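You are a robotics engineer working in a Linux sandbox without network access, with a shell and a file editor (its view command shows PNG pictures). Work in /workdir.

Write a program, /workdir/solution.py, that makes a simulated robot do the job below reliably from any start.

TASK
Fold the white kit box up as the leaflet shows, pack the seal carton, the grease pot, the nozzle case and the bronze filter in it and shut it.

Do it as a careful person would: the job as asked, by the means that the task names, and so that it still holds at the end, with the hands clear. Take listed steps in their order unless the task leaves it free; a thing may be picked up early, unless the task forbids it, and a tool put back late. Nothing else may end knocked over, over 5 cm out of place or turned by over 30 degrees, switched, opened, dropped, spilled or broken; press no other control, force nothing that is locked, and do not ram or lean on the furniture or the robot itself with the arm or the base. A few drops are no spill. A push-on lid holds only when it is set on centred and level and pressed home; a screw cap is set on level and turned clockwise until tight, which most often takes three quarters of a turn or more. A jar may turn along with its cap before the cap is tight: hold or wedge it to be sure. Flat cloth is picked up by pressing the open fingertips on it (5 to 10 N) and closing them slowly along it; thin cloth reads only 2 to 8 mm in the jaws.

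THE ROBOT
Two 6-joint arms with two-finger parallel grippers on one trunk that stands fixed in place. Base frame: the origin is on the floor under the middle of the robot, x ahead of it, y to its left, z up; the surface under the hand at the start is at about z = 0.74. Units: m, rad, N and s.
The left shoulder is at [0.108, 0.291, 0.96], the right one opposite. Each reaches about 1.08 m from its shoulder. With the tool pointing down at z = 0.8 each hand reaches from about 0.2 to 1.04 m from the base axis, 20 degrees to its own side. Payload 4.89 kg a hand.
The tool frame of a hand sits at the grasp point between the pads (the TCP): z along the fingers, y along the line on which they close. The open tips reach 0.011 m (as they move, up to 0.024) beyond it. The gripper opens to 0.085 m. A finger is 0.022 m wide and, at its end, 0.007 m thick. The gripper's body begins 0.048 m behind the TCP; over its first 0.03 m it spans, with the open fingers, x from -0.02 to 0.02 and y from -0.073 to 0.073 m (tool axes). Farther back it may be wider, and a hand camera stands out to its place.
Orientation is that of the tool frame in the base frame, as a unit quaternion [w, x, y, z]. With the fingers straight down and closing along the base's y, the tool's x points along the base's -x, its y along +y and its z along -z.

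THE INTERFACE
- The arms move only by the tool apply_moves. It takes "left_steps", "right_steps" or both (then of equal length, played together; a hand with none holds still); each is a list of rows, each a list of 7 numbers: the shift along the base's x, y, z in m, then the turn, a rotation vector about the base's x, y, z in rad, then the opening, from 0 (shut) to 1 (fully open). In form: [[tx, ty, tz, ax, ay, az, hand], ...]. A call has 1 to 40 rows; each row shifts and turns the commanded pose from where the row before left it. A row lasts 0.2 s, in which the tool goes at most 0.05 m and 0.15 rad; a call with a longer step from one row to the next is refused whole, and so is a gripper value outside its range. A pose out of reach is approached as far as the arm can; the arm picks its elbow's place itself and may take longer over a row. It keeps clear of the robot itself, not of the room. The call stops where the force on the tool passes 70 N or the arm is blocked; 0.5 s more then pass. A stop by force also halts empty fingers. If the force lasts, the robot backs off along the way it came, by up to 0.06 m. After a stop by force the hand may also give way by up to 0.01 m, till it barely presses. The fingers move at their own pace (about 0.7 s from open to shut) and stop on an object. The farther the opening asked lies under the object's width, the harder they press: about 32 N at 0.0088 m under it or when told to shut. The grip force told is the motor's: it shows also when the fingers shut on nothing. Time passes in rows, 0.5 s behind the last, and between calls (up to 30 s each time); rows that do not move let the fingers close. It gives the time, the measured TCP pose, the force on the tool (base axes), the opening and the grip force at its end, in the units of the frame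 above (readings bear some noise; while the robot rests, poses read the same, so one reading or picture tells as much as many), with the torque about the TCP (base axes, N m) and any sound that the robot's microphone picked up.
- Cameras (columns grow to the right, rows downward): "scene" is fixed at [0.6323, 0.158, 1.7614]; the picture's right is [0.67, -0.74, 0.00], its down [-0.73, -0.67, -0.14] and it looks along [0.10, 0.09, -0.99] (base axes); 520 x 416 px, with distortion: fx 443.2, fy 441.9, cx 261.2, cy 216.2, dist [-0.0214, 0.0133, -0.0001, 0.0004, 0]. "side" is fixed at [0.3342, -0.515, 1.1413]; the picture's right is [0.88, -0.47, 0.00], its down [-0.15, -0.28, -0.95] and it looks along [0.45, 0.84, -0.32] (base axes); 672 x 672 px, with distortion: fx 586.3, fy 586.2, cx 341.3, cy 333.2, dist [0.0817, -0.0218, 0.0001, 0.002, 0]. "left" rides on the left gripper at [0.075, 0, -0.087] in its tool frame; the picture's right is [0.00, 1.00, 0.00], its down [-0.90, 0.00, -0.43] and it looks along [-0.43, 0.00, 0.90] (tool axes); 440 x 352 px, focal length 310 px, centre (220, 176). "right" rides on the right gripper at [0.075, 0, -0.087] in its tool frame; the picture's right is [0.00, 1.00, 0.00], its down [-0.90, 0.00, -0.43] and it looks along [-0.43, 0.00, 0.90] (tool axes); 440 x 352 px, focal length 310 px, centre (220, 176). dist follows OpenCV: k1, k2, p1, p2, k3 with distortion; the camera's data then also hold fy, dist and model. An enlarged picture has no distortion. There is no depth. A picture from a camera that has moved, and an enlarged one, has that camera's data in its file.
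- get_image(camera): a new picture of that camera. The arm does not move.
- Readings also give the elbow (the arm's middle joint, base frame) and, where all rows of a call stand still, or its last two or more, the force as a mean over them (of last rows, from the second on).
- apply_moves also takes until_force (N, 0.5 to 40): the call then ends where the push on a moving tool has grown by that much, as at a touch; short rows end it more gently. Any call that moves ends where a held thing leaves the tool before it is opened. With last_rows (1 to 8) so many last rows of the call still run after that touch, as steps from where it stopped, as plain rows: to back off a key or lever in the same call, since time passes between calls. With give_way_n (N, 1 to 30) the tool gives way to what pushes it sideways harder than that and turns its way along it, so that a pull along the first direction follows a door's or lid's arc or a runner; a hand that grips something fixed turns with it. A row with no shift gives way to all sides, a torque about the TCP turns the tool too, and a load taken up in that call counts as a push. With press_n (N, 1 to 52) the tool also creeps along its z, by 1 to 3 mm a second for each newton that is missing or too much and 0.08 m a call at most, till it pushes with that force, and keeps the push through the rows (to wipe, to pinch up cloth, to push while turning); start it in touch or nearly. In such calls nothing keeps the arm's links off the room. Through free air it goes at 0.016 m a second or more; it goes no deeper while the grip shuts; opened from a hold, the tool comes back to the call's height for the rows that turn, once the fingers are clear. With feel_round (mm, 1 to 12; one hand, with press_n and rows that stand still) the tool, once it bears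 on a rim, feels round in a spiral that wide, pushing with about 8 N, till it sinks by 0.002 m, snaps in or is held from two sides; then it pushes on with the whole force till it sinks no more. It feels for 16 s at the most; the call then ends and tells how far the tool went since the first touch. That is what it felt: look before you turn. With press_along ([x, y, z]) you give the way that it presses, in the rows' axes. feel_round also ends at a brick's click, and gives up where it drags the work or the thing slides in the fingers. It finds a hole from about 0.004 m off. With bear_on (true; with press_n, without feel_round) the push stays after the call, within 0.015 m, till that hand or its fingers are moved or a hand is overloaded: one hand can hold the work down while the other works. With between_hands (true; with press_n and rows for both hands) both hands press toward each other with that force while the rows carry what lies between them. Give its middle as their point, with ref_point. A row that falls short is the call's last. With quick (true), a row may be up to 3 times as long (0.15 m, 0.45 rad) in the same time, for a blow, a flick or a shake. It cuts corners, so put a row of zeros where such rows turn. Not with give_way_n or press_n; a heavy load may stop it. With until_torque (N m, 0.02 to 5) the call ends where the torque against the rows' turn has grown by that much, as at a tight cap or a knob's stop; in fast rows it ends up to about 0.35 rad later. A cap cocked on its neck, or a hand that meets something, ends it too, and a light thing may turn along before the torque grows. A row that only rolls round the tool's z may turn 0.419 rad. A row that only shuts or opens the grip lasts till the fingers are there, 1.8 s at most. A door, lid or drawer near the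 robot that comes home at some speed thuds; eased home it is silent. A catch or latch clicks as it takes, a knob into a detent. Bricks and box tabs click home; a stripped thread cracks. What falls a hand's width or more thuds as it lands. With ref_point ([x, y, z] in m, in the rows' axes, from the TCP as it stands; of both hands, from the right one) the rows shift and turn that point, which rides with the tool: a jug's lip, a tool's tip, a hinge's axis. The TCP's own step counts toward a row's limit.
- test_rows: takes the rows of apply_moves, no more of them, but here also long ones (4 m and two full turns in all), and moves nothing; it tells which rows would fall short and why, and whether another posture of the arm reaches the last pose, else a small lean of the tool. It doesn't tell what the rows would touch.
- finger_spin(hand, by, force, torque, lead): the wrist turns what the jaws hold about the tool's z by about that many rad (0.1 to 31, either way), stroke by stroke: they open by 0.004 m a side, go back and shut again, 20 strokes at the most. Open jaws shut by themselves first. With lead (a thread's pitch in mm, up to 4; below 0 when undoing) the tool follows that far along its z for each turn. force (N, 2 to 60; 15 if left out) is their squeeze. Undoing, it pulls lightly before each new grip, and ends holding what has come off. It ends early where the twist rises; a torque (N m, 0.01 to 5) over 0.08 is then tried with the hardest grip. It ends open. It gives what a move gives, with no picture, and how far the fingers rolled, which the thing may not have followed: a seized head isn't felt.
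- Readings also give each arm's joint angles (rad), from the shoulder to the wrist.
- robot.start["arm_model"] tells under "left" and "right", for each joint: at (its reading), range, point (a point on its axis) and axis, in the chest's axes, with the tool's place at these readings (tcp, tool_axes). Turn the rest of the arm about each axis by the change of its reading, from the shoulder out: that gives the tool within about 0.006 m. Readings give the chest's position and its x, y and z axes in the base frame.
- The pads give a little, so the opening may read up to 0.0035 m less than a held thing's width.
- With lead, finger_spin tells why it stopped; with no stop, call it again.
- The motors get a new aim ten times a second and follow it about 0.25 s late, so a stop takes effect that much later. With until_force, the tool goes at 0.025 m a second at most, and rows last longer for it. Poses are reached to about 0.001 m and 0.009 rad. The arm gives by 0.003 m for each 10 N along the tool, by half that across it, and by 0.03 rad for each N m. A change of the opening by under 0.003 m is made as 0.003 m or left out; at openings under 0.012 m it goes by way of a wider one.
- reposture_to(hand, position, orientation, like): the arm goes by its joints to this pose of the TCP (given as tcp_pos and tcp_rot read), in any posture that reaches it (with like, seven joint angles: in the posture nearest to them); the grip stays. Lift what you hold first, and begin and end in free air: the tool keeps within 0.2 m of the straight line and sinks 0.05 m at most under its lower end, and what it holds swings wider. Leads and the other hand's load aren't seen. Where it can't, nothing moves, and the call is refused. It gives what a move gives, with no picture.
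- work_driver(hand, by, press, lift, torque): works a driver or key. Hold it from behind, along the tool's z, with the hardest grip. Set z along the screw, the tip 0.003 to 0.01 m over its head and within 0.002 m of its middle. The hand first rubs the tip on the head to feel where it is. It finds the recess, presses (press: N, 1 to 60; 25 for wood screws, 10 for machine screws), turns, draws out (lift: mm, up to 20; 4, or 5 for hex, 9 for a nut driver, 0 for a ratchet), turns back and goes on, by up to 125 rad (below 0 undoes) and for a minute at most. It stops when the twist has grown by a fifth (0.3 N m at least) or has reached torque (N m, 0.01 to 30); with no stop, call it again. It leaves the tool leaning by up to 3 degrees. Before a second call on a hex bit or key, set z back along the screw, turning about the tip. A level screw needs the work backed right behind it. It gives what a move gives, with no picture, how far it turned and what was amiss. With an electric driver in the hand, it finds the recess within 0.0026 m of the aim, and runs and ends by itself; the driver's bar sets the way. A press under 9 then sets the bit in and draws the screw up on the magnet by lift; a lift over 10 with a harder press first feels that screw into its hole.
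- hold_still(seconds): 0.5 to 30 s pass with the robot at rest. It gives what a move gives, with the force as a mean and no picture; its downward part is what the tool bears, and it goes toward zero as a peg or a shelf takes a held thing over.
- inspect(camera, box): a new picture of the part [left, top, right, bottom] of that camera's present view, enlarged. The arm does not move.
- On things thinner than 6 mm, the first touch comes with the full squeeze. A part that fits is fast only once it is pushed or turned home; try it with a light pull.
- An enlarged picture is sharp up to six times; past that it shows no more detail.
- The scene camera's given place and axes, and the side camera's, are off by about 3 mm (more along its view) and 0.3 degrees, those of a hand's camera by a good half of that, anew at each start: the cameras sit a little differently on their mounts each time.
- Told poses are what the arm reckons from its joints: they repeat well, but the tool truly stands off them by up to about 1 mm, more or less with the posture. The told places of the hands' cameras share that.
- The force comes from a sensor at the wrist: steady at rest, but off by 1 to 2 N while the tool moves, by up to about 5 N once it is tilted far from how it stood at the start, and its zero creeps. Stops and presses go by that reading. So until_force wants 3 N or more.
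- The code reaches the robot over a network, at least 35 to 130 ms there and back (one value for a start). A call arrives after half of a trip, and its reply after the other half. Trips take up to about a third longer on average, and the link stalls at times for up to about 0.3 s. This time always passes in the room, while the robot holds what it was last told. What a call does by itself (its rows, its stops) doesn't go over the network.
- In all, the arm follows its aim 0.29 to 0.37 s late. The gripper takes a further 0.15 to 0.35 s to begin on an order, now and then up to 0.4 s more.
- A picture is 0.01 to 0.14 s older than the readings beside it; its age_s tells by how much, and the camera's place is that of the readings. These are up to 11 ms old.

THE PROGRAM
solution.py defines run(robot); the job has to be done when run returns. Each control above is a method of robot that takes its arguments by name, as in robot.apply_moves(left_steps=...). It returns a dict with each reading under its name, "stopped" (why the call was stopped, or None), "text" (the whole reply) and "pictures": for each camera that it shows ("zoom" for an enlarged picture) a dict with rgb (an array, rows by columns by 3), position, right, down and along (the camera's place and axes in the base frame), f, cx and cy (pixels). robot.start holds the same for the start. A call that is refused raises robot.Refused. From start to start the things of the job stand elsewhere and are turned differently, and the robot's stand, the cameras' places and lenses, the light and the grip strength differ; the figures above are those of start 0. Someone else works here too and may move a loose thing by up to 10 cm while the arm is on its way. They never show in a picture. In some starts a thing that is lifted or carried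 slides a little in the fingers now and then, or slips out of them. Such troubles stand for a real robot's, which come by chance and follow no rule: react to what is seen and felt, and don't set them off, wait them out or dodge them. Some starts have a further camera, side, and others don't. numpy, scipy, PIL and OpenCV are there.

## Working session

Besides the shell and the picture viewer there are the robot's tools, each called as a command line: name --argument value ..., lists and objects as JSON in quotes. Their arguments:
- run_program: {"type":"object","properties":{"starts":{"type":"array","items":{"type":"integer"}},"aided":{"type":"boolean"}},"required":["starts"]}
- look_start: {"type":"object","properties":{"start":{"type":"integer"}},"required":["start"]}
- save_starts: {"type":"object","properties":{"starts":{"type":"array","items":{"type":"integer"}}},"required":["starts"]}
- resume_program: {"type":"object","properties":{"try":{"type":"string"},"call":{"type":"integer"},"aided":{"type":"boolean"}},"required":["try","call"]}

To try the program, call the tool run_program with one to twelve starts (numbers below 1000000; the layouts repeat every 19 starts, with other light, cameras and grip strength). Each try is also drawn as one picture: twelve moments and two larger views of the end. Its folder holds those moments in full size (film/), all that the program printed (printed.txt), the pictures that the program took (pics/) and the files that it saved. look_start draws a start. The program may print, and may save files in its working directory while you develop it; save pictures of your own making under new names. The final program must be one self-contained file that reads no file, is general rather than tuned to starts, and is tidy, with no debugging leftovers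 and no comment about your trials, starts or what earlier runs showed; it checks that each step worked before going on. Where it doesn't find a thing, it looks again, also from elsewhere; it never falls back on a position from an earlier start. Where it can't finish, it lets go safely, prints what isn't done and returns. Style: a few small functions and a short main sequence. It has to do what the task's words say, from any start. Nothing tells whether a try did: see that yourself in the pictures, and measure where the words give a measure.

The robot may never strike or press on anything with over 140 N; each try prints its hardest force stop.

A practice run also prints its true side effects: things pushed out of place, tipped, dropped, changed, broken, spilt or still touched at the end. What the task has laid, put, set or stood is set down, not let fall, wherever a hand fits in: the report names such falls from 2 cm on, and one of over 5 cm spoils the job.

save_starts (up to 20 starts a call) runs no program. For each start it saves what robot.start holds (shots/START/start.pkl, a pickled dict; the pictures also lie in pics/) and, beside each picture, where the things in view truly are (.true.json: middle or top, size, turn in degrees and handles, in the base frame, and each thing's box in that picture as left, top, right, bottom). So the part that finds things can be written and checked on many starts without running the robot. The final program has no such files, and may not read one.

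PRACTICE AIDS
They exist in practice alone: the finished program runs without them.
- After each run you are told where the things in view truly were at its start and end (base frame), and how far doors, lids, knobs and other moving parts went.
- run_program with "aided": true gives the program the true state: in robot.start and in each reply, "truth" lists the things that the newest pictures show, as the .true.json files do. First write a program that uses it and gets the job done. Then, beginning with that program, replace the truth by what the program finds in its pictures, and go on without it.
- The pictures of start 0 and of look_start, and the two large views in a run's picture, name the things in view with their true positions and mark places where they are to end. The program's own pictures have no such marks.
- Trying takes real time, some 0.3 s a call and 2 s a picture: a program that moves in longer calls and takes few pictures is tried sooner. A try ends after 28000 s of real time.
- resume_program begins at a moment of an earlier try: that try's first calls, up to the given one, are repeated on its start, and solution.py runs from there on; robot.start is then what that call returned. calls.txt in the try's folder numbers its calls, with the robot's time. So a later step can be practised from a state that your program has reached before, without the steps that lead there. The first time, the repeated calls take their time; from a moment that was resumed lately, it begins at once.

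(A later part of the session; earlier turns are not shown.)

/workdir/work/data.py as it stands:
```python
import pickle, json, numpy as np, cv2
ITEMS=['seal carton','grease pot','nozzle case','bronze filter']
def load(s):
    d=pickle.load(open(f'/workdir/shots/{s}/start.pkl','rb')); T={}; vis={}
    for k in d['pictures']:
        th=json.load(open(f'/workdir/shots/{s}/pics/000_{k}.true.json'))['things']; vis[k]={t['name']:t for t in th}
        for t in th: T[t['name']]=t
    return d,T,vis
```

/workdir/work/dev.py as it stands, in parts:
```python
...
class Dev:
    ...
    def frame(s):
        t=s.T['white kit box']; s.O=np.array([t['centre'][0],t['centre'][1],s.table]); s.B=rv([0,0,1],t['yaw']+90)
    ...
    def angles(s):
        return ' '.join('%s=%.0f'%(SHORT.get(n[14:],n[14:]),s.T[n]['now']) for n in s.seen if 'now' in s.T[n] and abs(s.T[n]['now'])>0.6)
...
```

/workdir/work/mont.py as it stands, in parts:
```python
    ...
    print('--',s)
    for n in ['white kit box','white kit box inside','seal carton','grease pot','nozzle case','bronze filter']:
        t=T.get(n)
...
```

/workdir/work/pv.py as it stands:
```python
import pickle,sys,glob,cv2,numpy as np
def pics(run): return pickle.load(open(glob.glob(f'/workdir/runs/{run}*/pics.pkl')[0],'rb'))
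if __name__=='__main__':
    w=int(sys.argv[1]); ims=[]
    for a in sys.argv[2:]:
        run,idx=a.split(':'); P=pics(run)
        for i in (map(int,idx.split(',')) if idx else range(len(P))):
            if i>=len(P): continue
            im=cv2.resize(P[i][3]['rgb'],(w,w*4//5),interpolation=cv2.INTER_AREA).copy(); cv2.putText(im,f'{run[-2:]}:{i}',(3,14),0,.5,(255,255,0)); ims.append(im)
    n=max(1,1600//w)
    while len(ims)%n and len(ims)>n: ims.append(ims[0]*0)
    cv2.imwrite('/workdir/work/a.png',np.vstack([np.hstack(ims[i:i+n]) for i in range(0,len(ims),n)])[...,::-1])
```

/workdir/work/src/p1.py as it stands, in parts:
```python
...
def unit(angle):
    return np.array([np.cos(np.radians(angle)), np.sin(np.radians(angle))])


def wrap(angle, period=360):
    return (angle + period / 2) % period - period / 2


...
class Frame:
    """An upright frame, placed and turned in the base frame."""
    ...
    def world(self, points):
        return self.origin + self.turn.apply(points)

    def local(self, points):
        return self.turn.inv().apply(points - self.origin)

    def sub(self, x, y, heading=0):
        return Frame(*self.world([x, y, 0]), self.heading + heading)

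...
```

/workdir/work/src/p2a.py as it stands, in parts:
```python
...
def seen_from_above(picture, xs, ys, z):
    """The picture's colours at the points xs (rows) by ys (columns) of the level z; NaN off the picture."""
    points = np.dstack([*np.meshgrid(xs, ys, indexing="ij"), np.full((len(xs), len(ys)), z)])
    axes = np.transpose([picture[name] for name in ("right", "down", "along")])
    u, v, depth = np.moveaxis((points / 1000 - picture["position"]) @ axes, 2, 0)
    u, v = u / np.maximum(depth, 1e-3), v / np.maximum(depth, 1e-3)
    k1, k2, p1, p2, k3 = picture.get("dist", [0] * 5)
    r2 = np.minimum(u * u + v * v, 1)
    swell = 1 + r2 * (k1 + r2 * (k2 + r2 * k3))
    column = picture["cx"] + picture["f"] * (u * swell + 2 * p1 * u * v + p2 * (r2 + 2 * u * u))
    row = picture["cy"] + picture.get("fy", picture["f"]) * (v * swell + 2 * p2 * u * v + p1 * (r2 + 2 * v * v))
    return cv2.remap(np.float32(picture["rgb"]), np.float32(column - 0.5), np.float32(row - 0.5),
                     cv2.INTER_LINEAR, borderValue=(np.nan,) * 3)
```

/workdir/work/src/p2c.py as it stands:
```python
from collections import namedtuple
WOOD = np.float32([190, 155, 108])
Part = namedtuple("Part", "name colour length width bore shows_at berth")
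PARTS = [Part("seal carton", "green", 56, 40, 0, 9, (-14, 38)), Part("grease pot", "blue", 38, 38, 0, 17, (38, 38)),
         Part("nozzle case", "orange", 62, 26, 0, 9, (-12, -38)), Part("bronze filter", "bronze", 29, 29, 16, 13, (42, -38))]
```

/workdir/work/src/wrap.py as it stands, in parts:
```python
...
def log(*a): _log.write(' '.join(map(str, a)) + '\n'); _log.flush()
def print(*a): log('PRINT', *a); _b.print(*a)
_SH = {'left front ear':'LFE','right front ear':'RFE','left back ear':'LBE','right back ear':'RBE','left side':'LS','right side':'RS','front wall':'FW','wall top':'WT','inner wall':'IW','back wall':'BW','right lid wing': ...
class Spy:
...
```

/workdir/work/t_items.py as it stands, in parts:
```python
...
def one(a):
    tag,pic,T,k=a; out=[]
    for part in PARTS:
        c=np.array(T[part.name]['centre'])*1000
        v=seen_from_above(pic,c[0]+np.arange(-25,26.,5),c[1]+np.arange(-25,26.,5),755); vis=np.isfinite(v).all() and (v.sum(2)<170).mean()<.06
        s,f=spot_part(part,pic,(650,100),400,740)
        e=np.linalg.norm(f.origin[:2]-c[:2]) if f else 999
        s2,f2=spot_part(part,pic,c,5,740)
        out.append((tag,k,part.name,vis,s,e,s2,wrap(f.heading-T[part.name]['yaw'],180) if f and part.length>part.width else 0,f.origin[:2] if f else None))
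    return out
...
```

View /workdir/work/a.png

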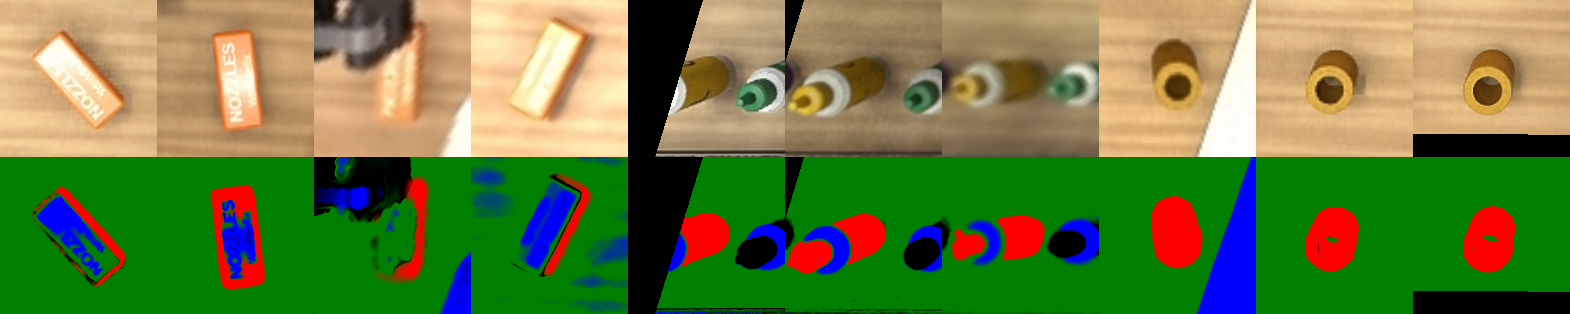

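```bash
cd /workdir/work/src && cat > p2b.py <<'E'
def ramp(value, low, high):
    return np.nan_to_num(np.clip((value - low) / (high - low), 0, 1))


def materials(picture, xs, ys, z):
    """Maps, from 0 to 1, of the wood, the card and each part's colour. The wood sets the white balance."""
    pixels = np.float32(picture["rgb"][::3, ::3]).reshape(-1, 3)
    pixels = pixels[(pixels[:, 2] < 0.78 * pixels[:, 0]) & (pixels.mean(axis=1) > 50)]
    gain = WOOD / np.median(pixels, axis=0) if len(pixels) else 1
    r, g, b = np.moveaxis(seen_from_above(picture, xs, ys, z) * gain + 4, 2, 0)
    cool, light = np.log(b / r) + 0.54, ramp(r + g + b, 0, 1000)
    orange = ramp(r - g - 0.44 * (r - b), 4, 12) * ramp(r - b, 15, 35) * ramp(g - b, 0, 12)
    bronze = ramp(-cool, 0.12, 0.25) * (1 - orange) * ramp(r - g, 5, 15)
    green, blue = ramp(g - np.maximum(r, b), 4, 14), ramp(b - np.maximum(r, g), 10, 25)
    plain = 1 - np.max([orange, bronze, green, blue], axis=0)
    return {"wood": ramp(-cool, -0.34, -0.14) * ramp(light, 0.15, 0.22) * plain,
            "card": ramp(cool, 0.14, 0.34) * ramp(light, 0.33, 0.42) * plain,
            "orange": orange, "bronze": bronze, "green": green, "blue": blue, "light": light}


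def shape(part, heading, grown=0):
    """A part's outline, filled, in cells of 1 mm."""
    x, y = np.mgrid[-44:45, -44:45]
    if part.length == part.width:
        return np.float32(np.hypot(x, y) <= part.width / 2 + grown)
    along, across = np.abs([x * c + y * s for c, s in (unit(heading), unit(heading + 90))])
    return np.float32((along <= part.length / 2 + grown) & (across <= part.width / 2 + grown))


def average(image, kernel):
    return cv2.filter2D(np.float32(image), -1, kernel / kernel.sum())[44:-44, 44:-44]


def match_part(part, picture, near, span=20):
    """How well, from 0 to 1, a part shows within span of the frame near, and its frame."""
    xs, ys = (c + np.arange(-span - 44, span + 45) for c in near.origin[:2])
    seen = materials(picture, xs, ys, near.origin[2] + part.shows_at)
    colour, ground = seen[part.colour], seen["wood"] + seen["card"]
    best = 0, near
    for heading in range(0, 180 if part.length > part.width else 1, 4):
        body, rim = shape(part, heading), shape(part, heading) - shape(part, heading, -3)
        around = shape(part, heading, 9) - shape(part, heading, 2)
        score = average(cv2.dilate(colour, np.ones((3, 3))), rim) * (1 + average(ground - colour, around)) / 2
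        if part.bore:
            bore, ring = shape(part, heading, part.bore / 2 - part.width / 2 - 2), shape(part, heading, -1.5)
            ring -= shape(part, heading, part.bore / 2 - part.width / 2 + 1)
            shade = 1 - average(seen["light"], bore) / (average(seen["light"], ring) + 0.01)
            score *= ramp(np.maximum(shade, average(ground, bore)), -0.1, 0.25)
        else:
            score *= average(colour + seen["card"], body)
        i, j = np.unravel_index(score.argmax(), score.shape)
        if score[i, j] > best[0]:
            best = score[i, j], Frame(xs[i + 44], ys[j + 44], near.origin[2], heading)
    return best


def spot_part(part, pictures, table):
    """The best match for a part among the patches of its colour in some pictures."""
    matches = [(0, None)]
    for picture in pictures:
        patches = materials(picture, CHART_X, CHART_Y, table + part.shows_at)[part.colour] > 0.5
        stats = cv2.connectedComponentsWithStats(np.uint8(patches))[2][1:]
        matches += [match_part(part, picture, Frame(CHART_X[top + h // 2], CHART_Y[left + w // 2], table))
                    for left, top, w, h, area in stats if 25 < area < 1200]
    return max(matches, key=lambda match: match[0])


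E
sed -i 's/29, 29, 16, 13/29, 29, 17, 21/' p2c.py; echo 'CHART_X, CHART_Y = np.arange(250, 1150, 2.0), np.arange(-350, 700, 2.0)' >> p2c.py
cd ..; sed -i 's/s,f=spot_part(part,pic,(650,100),400,740)/s,f=spot_part(part,[pic],740)/; s/s2,f2=spot_part(part,pic,c,5,740)/s2,f2=match_part(part,pic,Frame(c[0],c[1],740),5) if vis else (0,0)/' t_items.py; time python3 t_items.py
```

```text
seal carton hand n 21 low [('19:6', 0.88), ('35:6', 0.9), ('30:6', 0.9), ('4l', 0.91)] err 1.8 max 5.7 yaw max 4
    false [('19:5', 0.55, '', [620, 190]), ('35:5', 0.48, '', [630, 109]), ('35:7', 0.34, '', [647, 267]), ('22:1', 0.2, '', [379, -186])] missed []
seal carton scene n 21 low [('18s', 0.92), ('1s', 0.95), ('22:0', 0.95), ('15s', 0.96)] err 5.1 max 10.4 yaw max 2
    false [] missed []
grease pot hand n 36 low [('13l', 0.85), ('8l', 0.86), ('5l', 0.86), ('16l', 0.88)] err 2.6 max 6.0 yaw max 0
    false [('30:8', 0.39, '', [488, -131]), ('22:9', 0.39, '', [381, -135]), ('32:8', 0.36, '', [589, -138]), ('19:8', 0.36, '', [588, -89])] missed []
grease pot scene n 25 low [('14s', 0.28), ('9s', 0.89), ('32:0', 0.91), ('35:0', 0.92)] err 5.4 max 19.4 yaw max 0
    false [] missed []
nozzle case hand n 33 low [('35:1', 0.37), ('32:1', 0.52), ('13r', 0.6), ('15r', 0.63)] err 2.3 max 5.0 yaw max 5
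    false [('19:2', 0.01, '', [726, 30]), ('19:3', 0.0, '', 0), ('19:4', 0.0, '', 0), ('19:6', 0.0, '', 0)] missed []
nozzle case scene n 20 low [('10s', 0.14), ('11s', 0.25), ('13s', 0.35), ('8s', 0.37)] err 5.4 max 12.0 yaw max 7
    false [('19:0', 0.37, 'VIS 0.31', [594, -313]), ('35:0', 0.36, 'VIS 0.27', [612, -356])] missed [('19:0', 0.31), ('35:0', 0.27)]
bronze filter hand n 19 low [('13r', 0.75), ('35:1', 0.76), ('35:8', 0.77), ('19:2', 0.79)] err 2.9 max 5.8 yaw max 0
    false [('1r', 0.78, '', [551, -236]), ('16r', 0.75, '', [603, -237]), ('19:8', 0.47, '', [823, 5]), ('19:3', 0.0, '', 0)] missed []
bronze filter scene n 23 low [('1s', 0.6), ('5s', 0.78), ('35:0', 0.8), ('8s', 0.82)] err 5.2 max 13.0 yaw max 0
    false [] missed []
real	1m14.315s
user	2m16.811s
sys	0m4.203s
```

```bash
cd /workdir/work/src && cat > p2d.py <<'E'
def blank_panels():
    """Each panel of the flat blank: its parent, a point of its crease, its outward heading, its outline."""
    def strip(x0, half0, x1, half1):
        return [(x0, half0), (x1, half1), (x1, -half1), (x0, -half0)]

    panels = {"base": (None, (0, 0), 0, strip(-69, 86.5, 69, 86.5)),
              "front wall": ("base", (-69, 0), 180, strip(-69, 88.5, -112, 88.5)),
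              "wall top": ("front wall", (-112, 0), 180, strip(-112, 88.5, -119.4, 84.4)),
              "inner wall": ("wall top", (-119.4, 0), 180, strip(-119.4, 84.4, -161, 81.3)),
              "back wall": ("base", (69, 0), 0, strip(69, 87, 113, 87)),
              "lid": ("back wall", (113, 0), 0, strip(113, 83, 241, 83)),
              "tuck": ("lid", (241, 0), 0, strip(241, 77.5, 277, 66))}
    for hand, s in SIGN.items():
        for name, parent, crease, out, corners in [
            ("side", "base", (0, 86.5), 90, [(-66.7, 86.5), (66.7, 86.5), (66.7, 130.3), (-66.7, 130.3)]),
            ("front ear", hand + " side", (-66, 0), 180,
             [(-66, 90.3), (-122.3, 90.3), (-122.3, 118.5), (-102.5, 128.5), (-66, 128.5)]),
            ("back ear", hand + " side", (66, 0), 0,
             [(66, 90.3), (117, 90.3), (117, 118.5), (97, 128.5), (66, 128.5)]),
            ("tab", "inner wall", (-161, 0), 180, [(-161, 30), (-164, 32), (-164, 64), (-161, 66)]),
            ("wing", "lid", (0, 82), 90,
             [(119.5, 82), (126, 96), (143, 110), (158, 117.8), (222, 117.8), (235, 82)]),
        ]:
            panels[hand + " " + name] = parent, np.multiply(crease, (1, s)), out * s, np.multiply(corners, (1, s))
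    return panels


PANELS = blank_panels()


def folded(name, points, angles):
    """Where points of a panel of the flat blank are once the creases stand at these angles."""
    while name:
        parent, crease, out, _ = PANELS[name]
        if angles.get(name):
            pivot = np.array([*crease, 1.5])
            points = pivot + Rotation.from_rotvec([*unit(out - 90) * angles[name], 0], degrees=True).apply(points - pivot)
        name = parent
    return points


def silhouette(box, angles, eye):
    """Each panel's white face as it covers the table when seen from the point eye."""
    faces = []
    for name, (_, _, _, corners) in PANELS.items():
        flat = np.array([(*corner, z) for z in (0, 3) for corner in corners])
        under, over = np.split(box.world(folded(name, flat, angles)), 2)
        face = over if (over[0] - under[0]) @ (eye - over[0]) > 0 else under
        faces.append(eye[:2] + (face - eye)[:, :2] * (eye[2] - box.origin[2]) / (eye[2] - face[:, 2:]))
    return faces


def outside_by(points, faces):
    """How far points lie outside the union of some convex faces."""
    distances = []
    for face in faces:
        normals = (np.roll(face, -1, axis=0) - face) @ [[0, -1], [1, 0]]
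        normals *= np.sign(normals[0] @ (face[0] - face.mean(axis=0))) / np.linalg.norm(normals, axis=1)[:, None]
        distances.append((points @ normals.T - (face * normals).sum(axis=1)).max(axis=1))
    return np.min(distances, axis=0)


def card_rim(picture, near):
    """The points of the table's level where the card borders on the wood."""
    xs, ys = (c + np.arange(-330, 330.0) for c in near.world([55, 0, 0])[:2])
    seen = materials(picture, xs, ys, near.origin[2])
    contours = cv2.findContours(np.uint8(seen["card"] > 0.5), cv2.RETR_EXTERNAL, cv2.CHAIN_APPROX_NONE)[0]
    j, i = np.vstack([np.zeros((0, 2), int)] + [c[:, 0] for c in contours if len(c) > 300]).T
    bordering = cv2.dilate(cv2.erode(seen["wood"], np.ones((5, 5))), np.ones((11, 11)))[i, j] > 0.7
    return np.c_[xs[i], ys[j]][bordering]


def fit_box(picture, box, angles, free=()):
    """Fit the box's frame and the free creases to a picture: (share of the rim explained, frame, angles)."""
    eye, rim = np.array(picture["position"]) * 1000, card_rim(picture, box)

    def state(v):
        return box.sub(*v[:3]), {**angles, **dict(zip(free, v[4:]))}

    def misfit(v):
        return outside_by(rim, silhouette(*state(v), eye)) - v[3]

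    v = np.array([0, 0, 0, -0.5] + [angles.get(name, 0) for name in free], float)
    rim = rim[outside_by(rim, silhouette(box, angles, eye) + silhouette(box, {}, eye)) < 25]
    if len(rim) < 250:
        return 0, box, angles
    for scale in (5, 2, 0.7):
        for k in range(4, len(v)):
            trials = [np.r_[v[:k], angle, v[k + 1:]] for angle in (v[k], *range(0, 111, 5))]
            v = min(trials, key=lambda trial: np.minimum(abs(misfit(trial)), 2 * scale).sum())
        start = v
        v = least_squares(lambda u: np.r_[misfit(u), 0.05 * (u - start), u[3] + 0.5], start,
                          loss="cauchy", f_scale=scale, xtol=1e-3).x
    return (np.mean(abs(misfit(v)) < 2.5), *state(v))


def spot_box(pictures, angles, table):
    """The frame in which the box's footprint best matches the card in some pictures."""
    views = [materials(picture, CHART_X[::2], CHART_Y[::2], table) for picture in pictures]
    card = np.float32(np.clip(sum(seen["card"] - seen["wood"] for seen in views), -1, 1))
    best = -np.inf, None
    for heading in range(-180, 180, 3):
        footprint = np.zeros((151, 151), np.float32)
        for face in silhouette(Frame(300, 300, 0, heading), angles, np.array([300, 300, 1e5])):
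            cv2.fillConvexPoly(footprint, np.int32(np.round(face[:, ::-1] / 4)), 1)
        kernel = footprint + cv2.erode(footprint, np.ones((9, 9))) * -0.8 - (cv2.dilate(footprint, np.ones((9, 9))) - footprint)
        score = cv2.filter2D(card, -1, kernel, borderType=cv2.BORDER_CONSTANT)
        i, j = np.unravel_index(score.argmax(), score.shape)
        if score[i, j] > best[0]:
            best = score[i, j], Frame(CHART_X[2 * i], CHART_Y[2 * j], table, heading)
    return best[1]


E
echo 'SIGN = {"left": 1, "right": -1}' >> p2c.py
python3 - <<'E'
s=open('p2b.py').read()
s=s.replace('''            score *= ramp(np.maximum(shade, average(ground, bore)), -0.1, 0.25)''','''            score *= ramp(np.maximum(shade, average(ground, bore)), -0.1, 0.25) * ramp(average(seen["light"], ring), 0.18, 0.3)''')
s=s.replace("ramp(r - b, 15, 35) * ramp(g - b, 0, 12)","ramp(r - b, 15, 35) * ramp((g - b) - 0.15 * (r - b), 0, 8)")
open('p2b.py','w').write(s)
E
cd ..; cat > t_box.py <<'E'
exec(''.join(open(f'src/{n}.py').read() for n in ('p1','p2c','p2a','p2b','p2d')))
from pv import pics
from data import *
import time
def draw(pic,box,angles,k=1.6):
    xs,ys=(c+np.arange(-260,260,1/k) for c in box.world([55,0,0])[:2]); ys=ys[int(80*k):-int(80*k)]
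    im=np.nan_to_num(seen_from_above(pic,xs,ys,box.origin[2])).astype(np.uint8).copy()
    for f in silhouette(box,angles,np.array(pic['position'])*1000): cv2.polylines(im,[np.int32(np.round((f-[xs[0],ys[0]])[:,::-1]*k*16))],True,(255,0,0),1,cv2.LINE_AA,4)
    for p in card_rim(pic,box):
        i,j=np.round((p-[xs[0],ys[0]])*k).astype(int)
        if 0<=i<len(xs) and 0<=j<len(ys): im[i,j]=(0,0,255)
    return np.ascontiguousarray(im[::-1,::-1])
if __name__=='__main__':
    ims=[]
    for r in (19,22,26,30,32,35):
        P=pics(f'051_start{r}'); t=P[0][4]['white kit box']; c=np.array(t['centre'])*1000; h=t['yaw']+90
        t0=time.time(); b=spot_box([p[3] for p in P[:4]],{},740); t1=time.time()
        out='%d coarse %s %.0f (%.1fs)'%(r,(b.origin-c)[:2].round(),wrap(b.heading-h),t1-t0)
        for i in (0,4,5):
            t0=time.time(); q,f,a=fit_box(P[i][3],b,{}); out+=' | q%.2f %s %.2f'%(q,(f.origin-c)[:2].round(1),wrap(f.heading-h))
        print(out,'%.1fs'%(time.time()-t0))
        if r in (22,26): ims.append(draw(P[5][3],f,{}))
    cv2.imwrite('a.png',np.hstack(ims)[...,::-1])
    for s in range(19):
        d,T,vis=load(s); t=T['white kit box']; c=np.array(t['centre'])*1000; b=spot_box(list(d['pictures'][k] for k in ('scene',)),{},740)
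        print(s,(b.origin-c)[:2].round(),round(wrap(b.heading-t['yaw']-90)),end='; ')
E
python3 t_box.py
```

```text
19 coarse [-5. -3.] 0 (0.6s) | q0.95 [-6.  -1.6] -0.62 | q0.98 [-1.1 -0.7] -0.51 | q0.97 [-0.3  0.7] -0.45 0.3s
22 coarse [-1.  3.] 0 (0.7s) | q0.94 [-0.8  5.6] -0.16 | q0.78 [-2.1 -0.8] -0.39 | q0.81 [-0.3 -0.2] -0.34 0.3s
26 coarse [-1.  2.] -1 (0.6s) | q0.96 [2.9 2.1] 0.10 | q1.00 [-1.8  1.6] -0.44 | q1.00 [ 0.3 -0.6] -0.36 0.2s
30 coarse [-3. -1.] 1 (0.6s) | q0.93 [-3.4  0.2] 0.51 | q1.00 [-1.5 -0.7] 0.33 | q1.00 [1.1 0.6] 0.32 0.2s
32 coarse [5. 0.] 1 (0.6s) | q0.94 [ 4.4 -0.8] -0.03 | q0.89 [ 0.  -2.6] -0.07 | q0.97 [ 1.5 -1. ] -0.10 0.2s
35 coarse [ 0. -3.] 0 (0.6s) | q0.98 [ 5.9 -7.4] 0.25 | q0.97 [-0.7 -1. ] 0.37 | q0.92 [-2.1 -1.1] 0.47 0.2s
0 [-1.  1.] 0; 1 [ 1. -3.] 0; 2 [-2. -2.] 0; 3 [2. 3.] 0; 4 [3. 4.] 0; 5 [4. 6.] -1; 6 [ 3. 11.] 0; 7 [ 7. -2.] -1; 8 [3. 3.] -1; 9 [ 2. -6.] 2; 10 [-5.  5.] 0; 11 [-11.  -1.] 1; 12 [-3.  3.] -1; 13 [ 5. -4.] 1; 14 [-5. -1.] 0; 15 [ 2. -3.] 0; 16 [-12.   1.] 0; 17 [ 3. -2.] 1; 18 [9. 0.] 0; 
```

View /workdir/work/a.png

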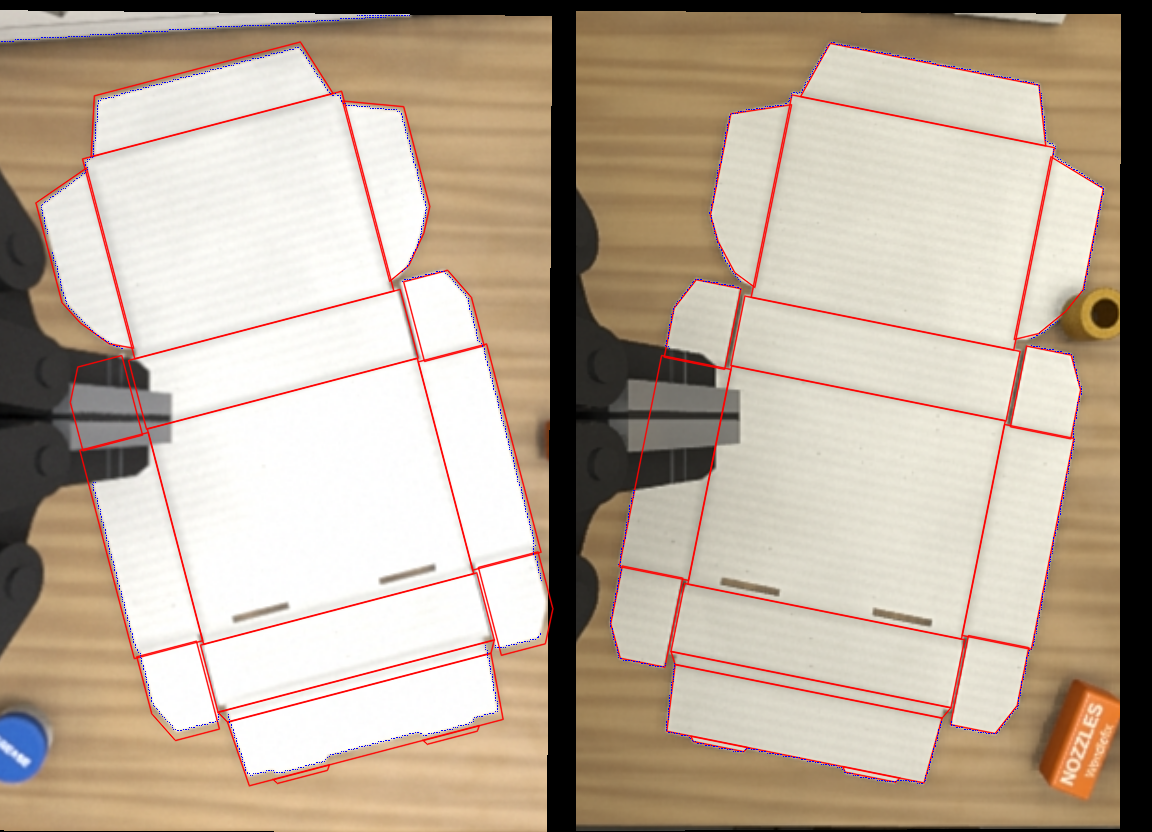

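```bash
cd /workdir/work; python3 - <<'E'
from data import *
from pv import pics
print({tuple(map(tuple,[load(s)[1][n]['size'] for n in ['white kit box','white kit box inside']+ITEMS])) for s in range(19)})
exec(''.join(open(f'src/{n}.py').read() for n in ('p1','p2c','p2a','p2b','p2d')))
for r in (19,22,26,30,32,35):
    P=pics(f'051_start{r}'); t=P[0][4]['white kit box']; c=np.array(t['centre'])*1000; b=Frame(c[0],c[1],740,t['yaw']+90); out=f"{r} {t['size']}"
    for i in (0,1,2,4,5):
        pic=P[i][3]; eye=np.array(pic['position'])*1000; rim=card_rim(pic,b); rim=rim[abs(outside_by(rim,silhouette(b,{},eye)))<12]
        def f(v):
            return outside_by(eye[:2]+(rim-eye[:2])*(1+v[4]/(eye[2]-740)),silhouette(b.sub(*v[:3]),{},eye))-v[3]
        v=least_squares(f,np.zeros(5),loss='cauchy',f_scale=2).x; v=least_squares(f,v,loss='cauchy',f_scale=.6).x
        out+=' | %s dz %.1f sw %.1f (%.1f %.1f) rms %.2f'%(P[i][2][0],v[4],v[3],*(b.sub(*v[:3]).origin-c)[:2],np.median(abs(f(v))))
    print(out)
E
```

```text
{((0.173, 0.138, 0.003), (0.146, 0.101), (0.056, 0.04, 0.018), (0.038, 0.038, 0.02), (0.062, 0.026, 0.018), (0.029, 0.029, 0.022))}
19 [0.173, 0.138, 0.003] | s dz 10.9 sw 1.1 (-3.8 -2.5) rms 0.33 | r dz 2.0 sw 1.0 (-2.3 2.0) rms 0.25 | l dz 5.7 sw 0.7 (-0.0 -0.6) rms 0.28 | l dz 4.8 sw 0.7 (-0.3 0.0) rms 0.26 | l dz 5.2 sw 0.7 (0.5 0.4) rms 0.27
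22 [0.173, 0.138, 0.003] | s dz 11.2 sw 0.4 (1.9 8.3) rms 0.28 | r dz 1.1 sw -0.0 (-0.5 1.7) rms 0.27 | l dz 9.1 sw 0.8 (-1.0 -0.2) rms 0.28 | l dz 8.7 sw 0.5 (-0.8 0.6) rms 0.27 | l dz 8.4 sw 0.6 (1.1 -0.7) rms 0.27
26 [0.173, 0.138, 0.003] | s dz 7.5 sw 0.4 (4.5 3.0) rms 0.29 | r dz 2.7 sw 0.5 (-2.0 0.4) rms 0.29 | l dz 0.6 sw 0.8 (-1.8 0.9) rms 0.27 | l dz -1.2 sw 0.3 (-1.8 1.5) rms 0.25 | l dz -0.3 sw 0.4 (0.3 -0.5) rms 0.27
30 [0.173, 0.138, 0.003] | s dz 11.2 sw 0.7 (0.2 0.3) rms 0.29 | r dz 6.9 sw 0.2 (-2.0 0.3) rms 0.28 | l dz 0.7 sw 0.3 (-1.4 -1.5) rms 0.26 | l dz 0.0 sw 0.0 (-1.6 -0.7) rms 0.27 | l dz -0.4 sw 0.0 (1.2 0.7) rms 0.28
32 [0.173, 0.138, 0.003] | s dz 8.5 sw 0.5 (7.2 -0.2) rms 0.30 | r dz 4.4 sw 0.4 (1.0 3.8) rms 0.26 | l dz 7.9 sw 0.8 (0.4 -1.5) rms 0.29 | l dz 6.9 sw 0.4 (0.1 -1.3) rms 0.29 | l dz 6.1 sw 0.3 (1.7 -1.2) rms 0.27
35 [0.173, 0.138, 0.003] | s dz -3.2 sw 1.0 (4.9 -7.2) rms 0.34 | r dz 0.3 sw 0.1 (0.9 1.0) rms 0.28 | l dz 5.2 sw 0.5 (0.2 -0.5) rms 0.32 | l dz 4.1 sw 0.3 (0.2 -0.4) rms 0.29 | l dz 4.5 sw 0.4 (-1.0 -1.4) rms 0.30
```

```bash
cd /workdir/work; python3 - <<'E'
from data import *
from pv import pics
import collections
exec(''.join(open(f'src/{n}.py').read() for n in ('p1','p2c','p2a','p2b','p2d')))
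Ts=[load(s)[1] for s in range(19)]
for r in (19,22,26,30,32,35):
    T={}
    for p in pics(f'051_start{r}'): T.update(p[4])
    Ts.append(T)
D=collections.defaultdict(list)
for T in Ts:
    t=T['white kit box']; b=Frame(*np.array(t['centre'][:2])*1000,740,t['yaw']+90)
    for n,x in T.items():
        if 'pivot' in x:
            for k in ('pivot','centre','handles'):
                if k in x:
                    v=b.local(np.array(x[k]).reshape(-1,3)[0]*1000); v[1]=abs(v[1]); D[n[14:].replace('left ','').replace('right ',''),k].append(v)
for k,v in sorted(D.items()): print(k,len(v),np.mean(v,0)[:2].round(1))
E
```

```text
('back ear', 'centre') 27 [ 90.2 107.9]
('back ear', 'handles') 27 [108.2 101.9]
('back ear', 'pivot') 27 [ 65.5 108.7]
('back wall', 'centre') 8 [90.9  0.4]
('back wall', 'pivot') 8 [69.2  0.4]
('front ear', 'centre') 42 [-92.9 107.9]
('front ear', 'handles') 42 [-113.7  101.3]
('front ear', 'pivot') 42 [-65.8 108.6]
('front wall', 'centre') 13 [-90.9   0.5]
('front wall', 'pivot') 13 [-69.1   0.5]
('inner wall', 'centre') 14 [-140.2    0.8]
('inner wall', 'handles') 14 [-153.5    1. ]
('inner wall', 'pivot') 14 [-119.1    0.9]
('lid', 'centre') 6 [176.3   0.7]
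('lid', 'pivot') 6 [112.2   0.4]
('lid flap', 'centre') 5 [257.2   1. ]
('lid flap', 'handles') 5 [267.2   0.9]
('lid flap', 'pivot') 5 [240.    0.8]
('lid wing', 'centre') 18 [179.   97.7]
('lid wing', 'handles') 18 [188.7 108.9]
('lid wing', 'pivot') 18 [176.4  81.8]
('side', 'centre') 38 [ -0.  108.1]
('side', 'pivot') 38 [-0.  86.4]
('wall top', 'centre') 14 [-115.6    0.7]
('wall top', 'pivot') 14 [-112.1    0.7]
```

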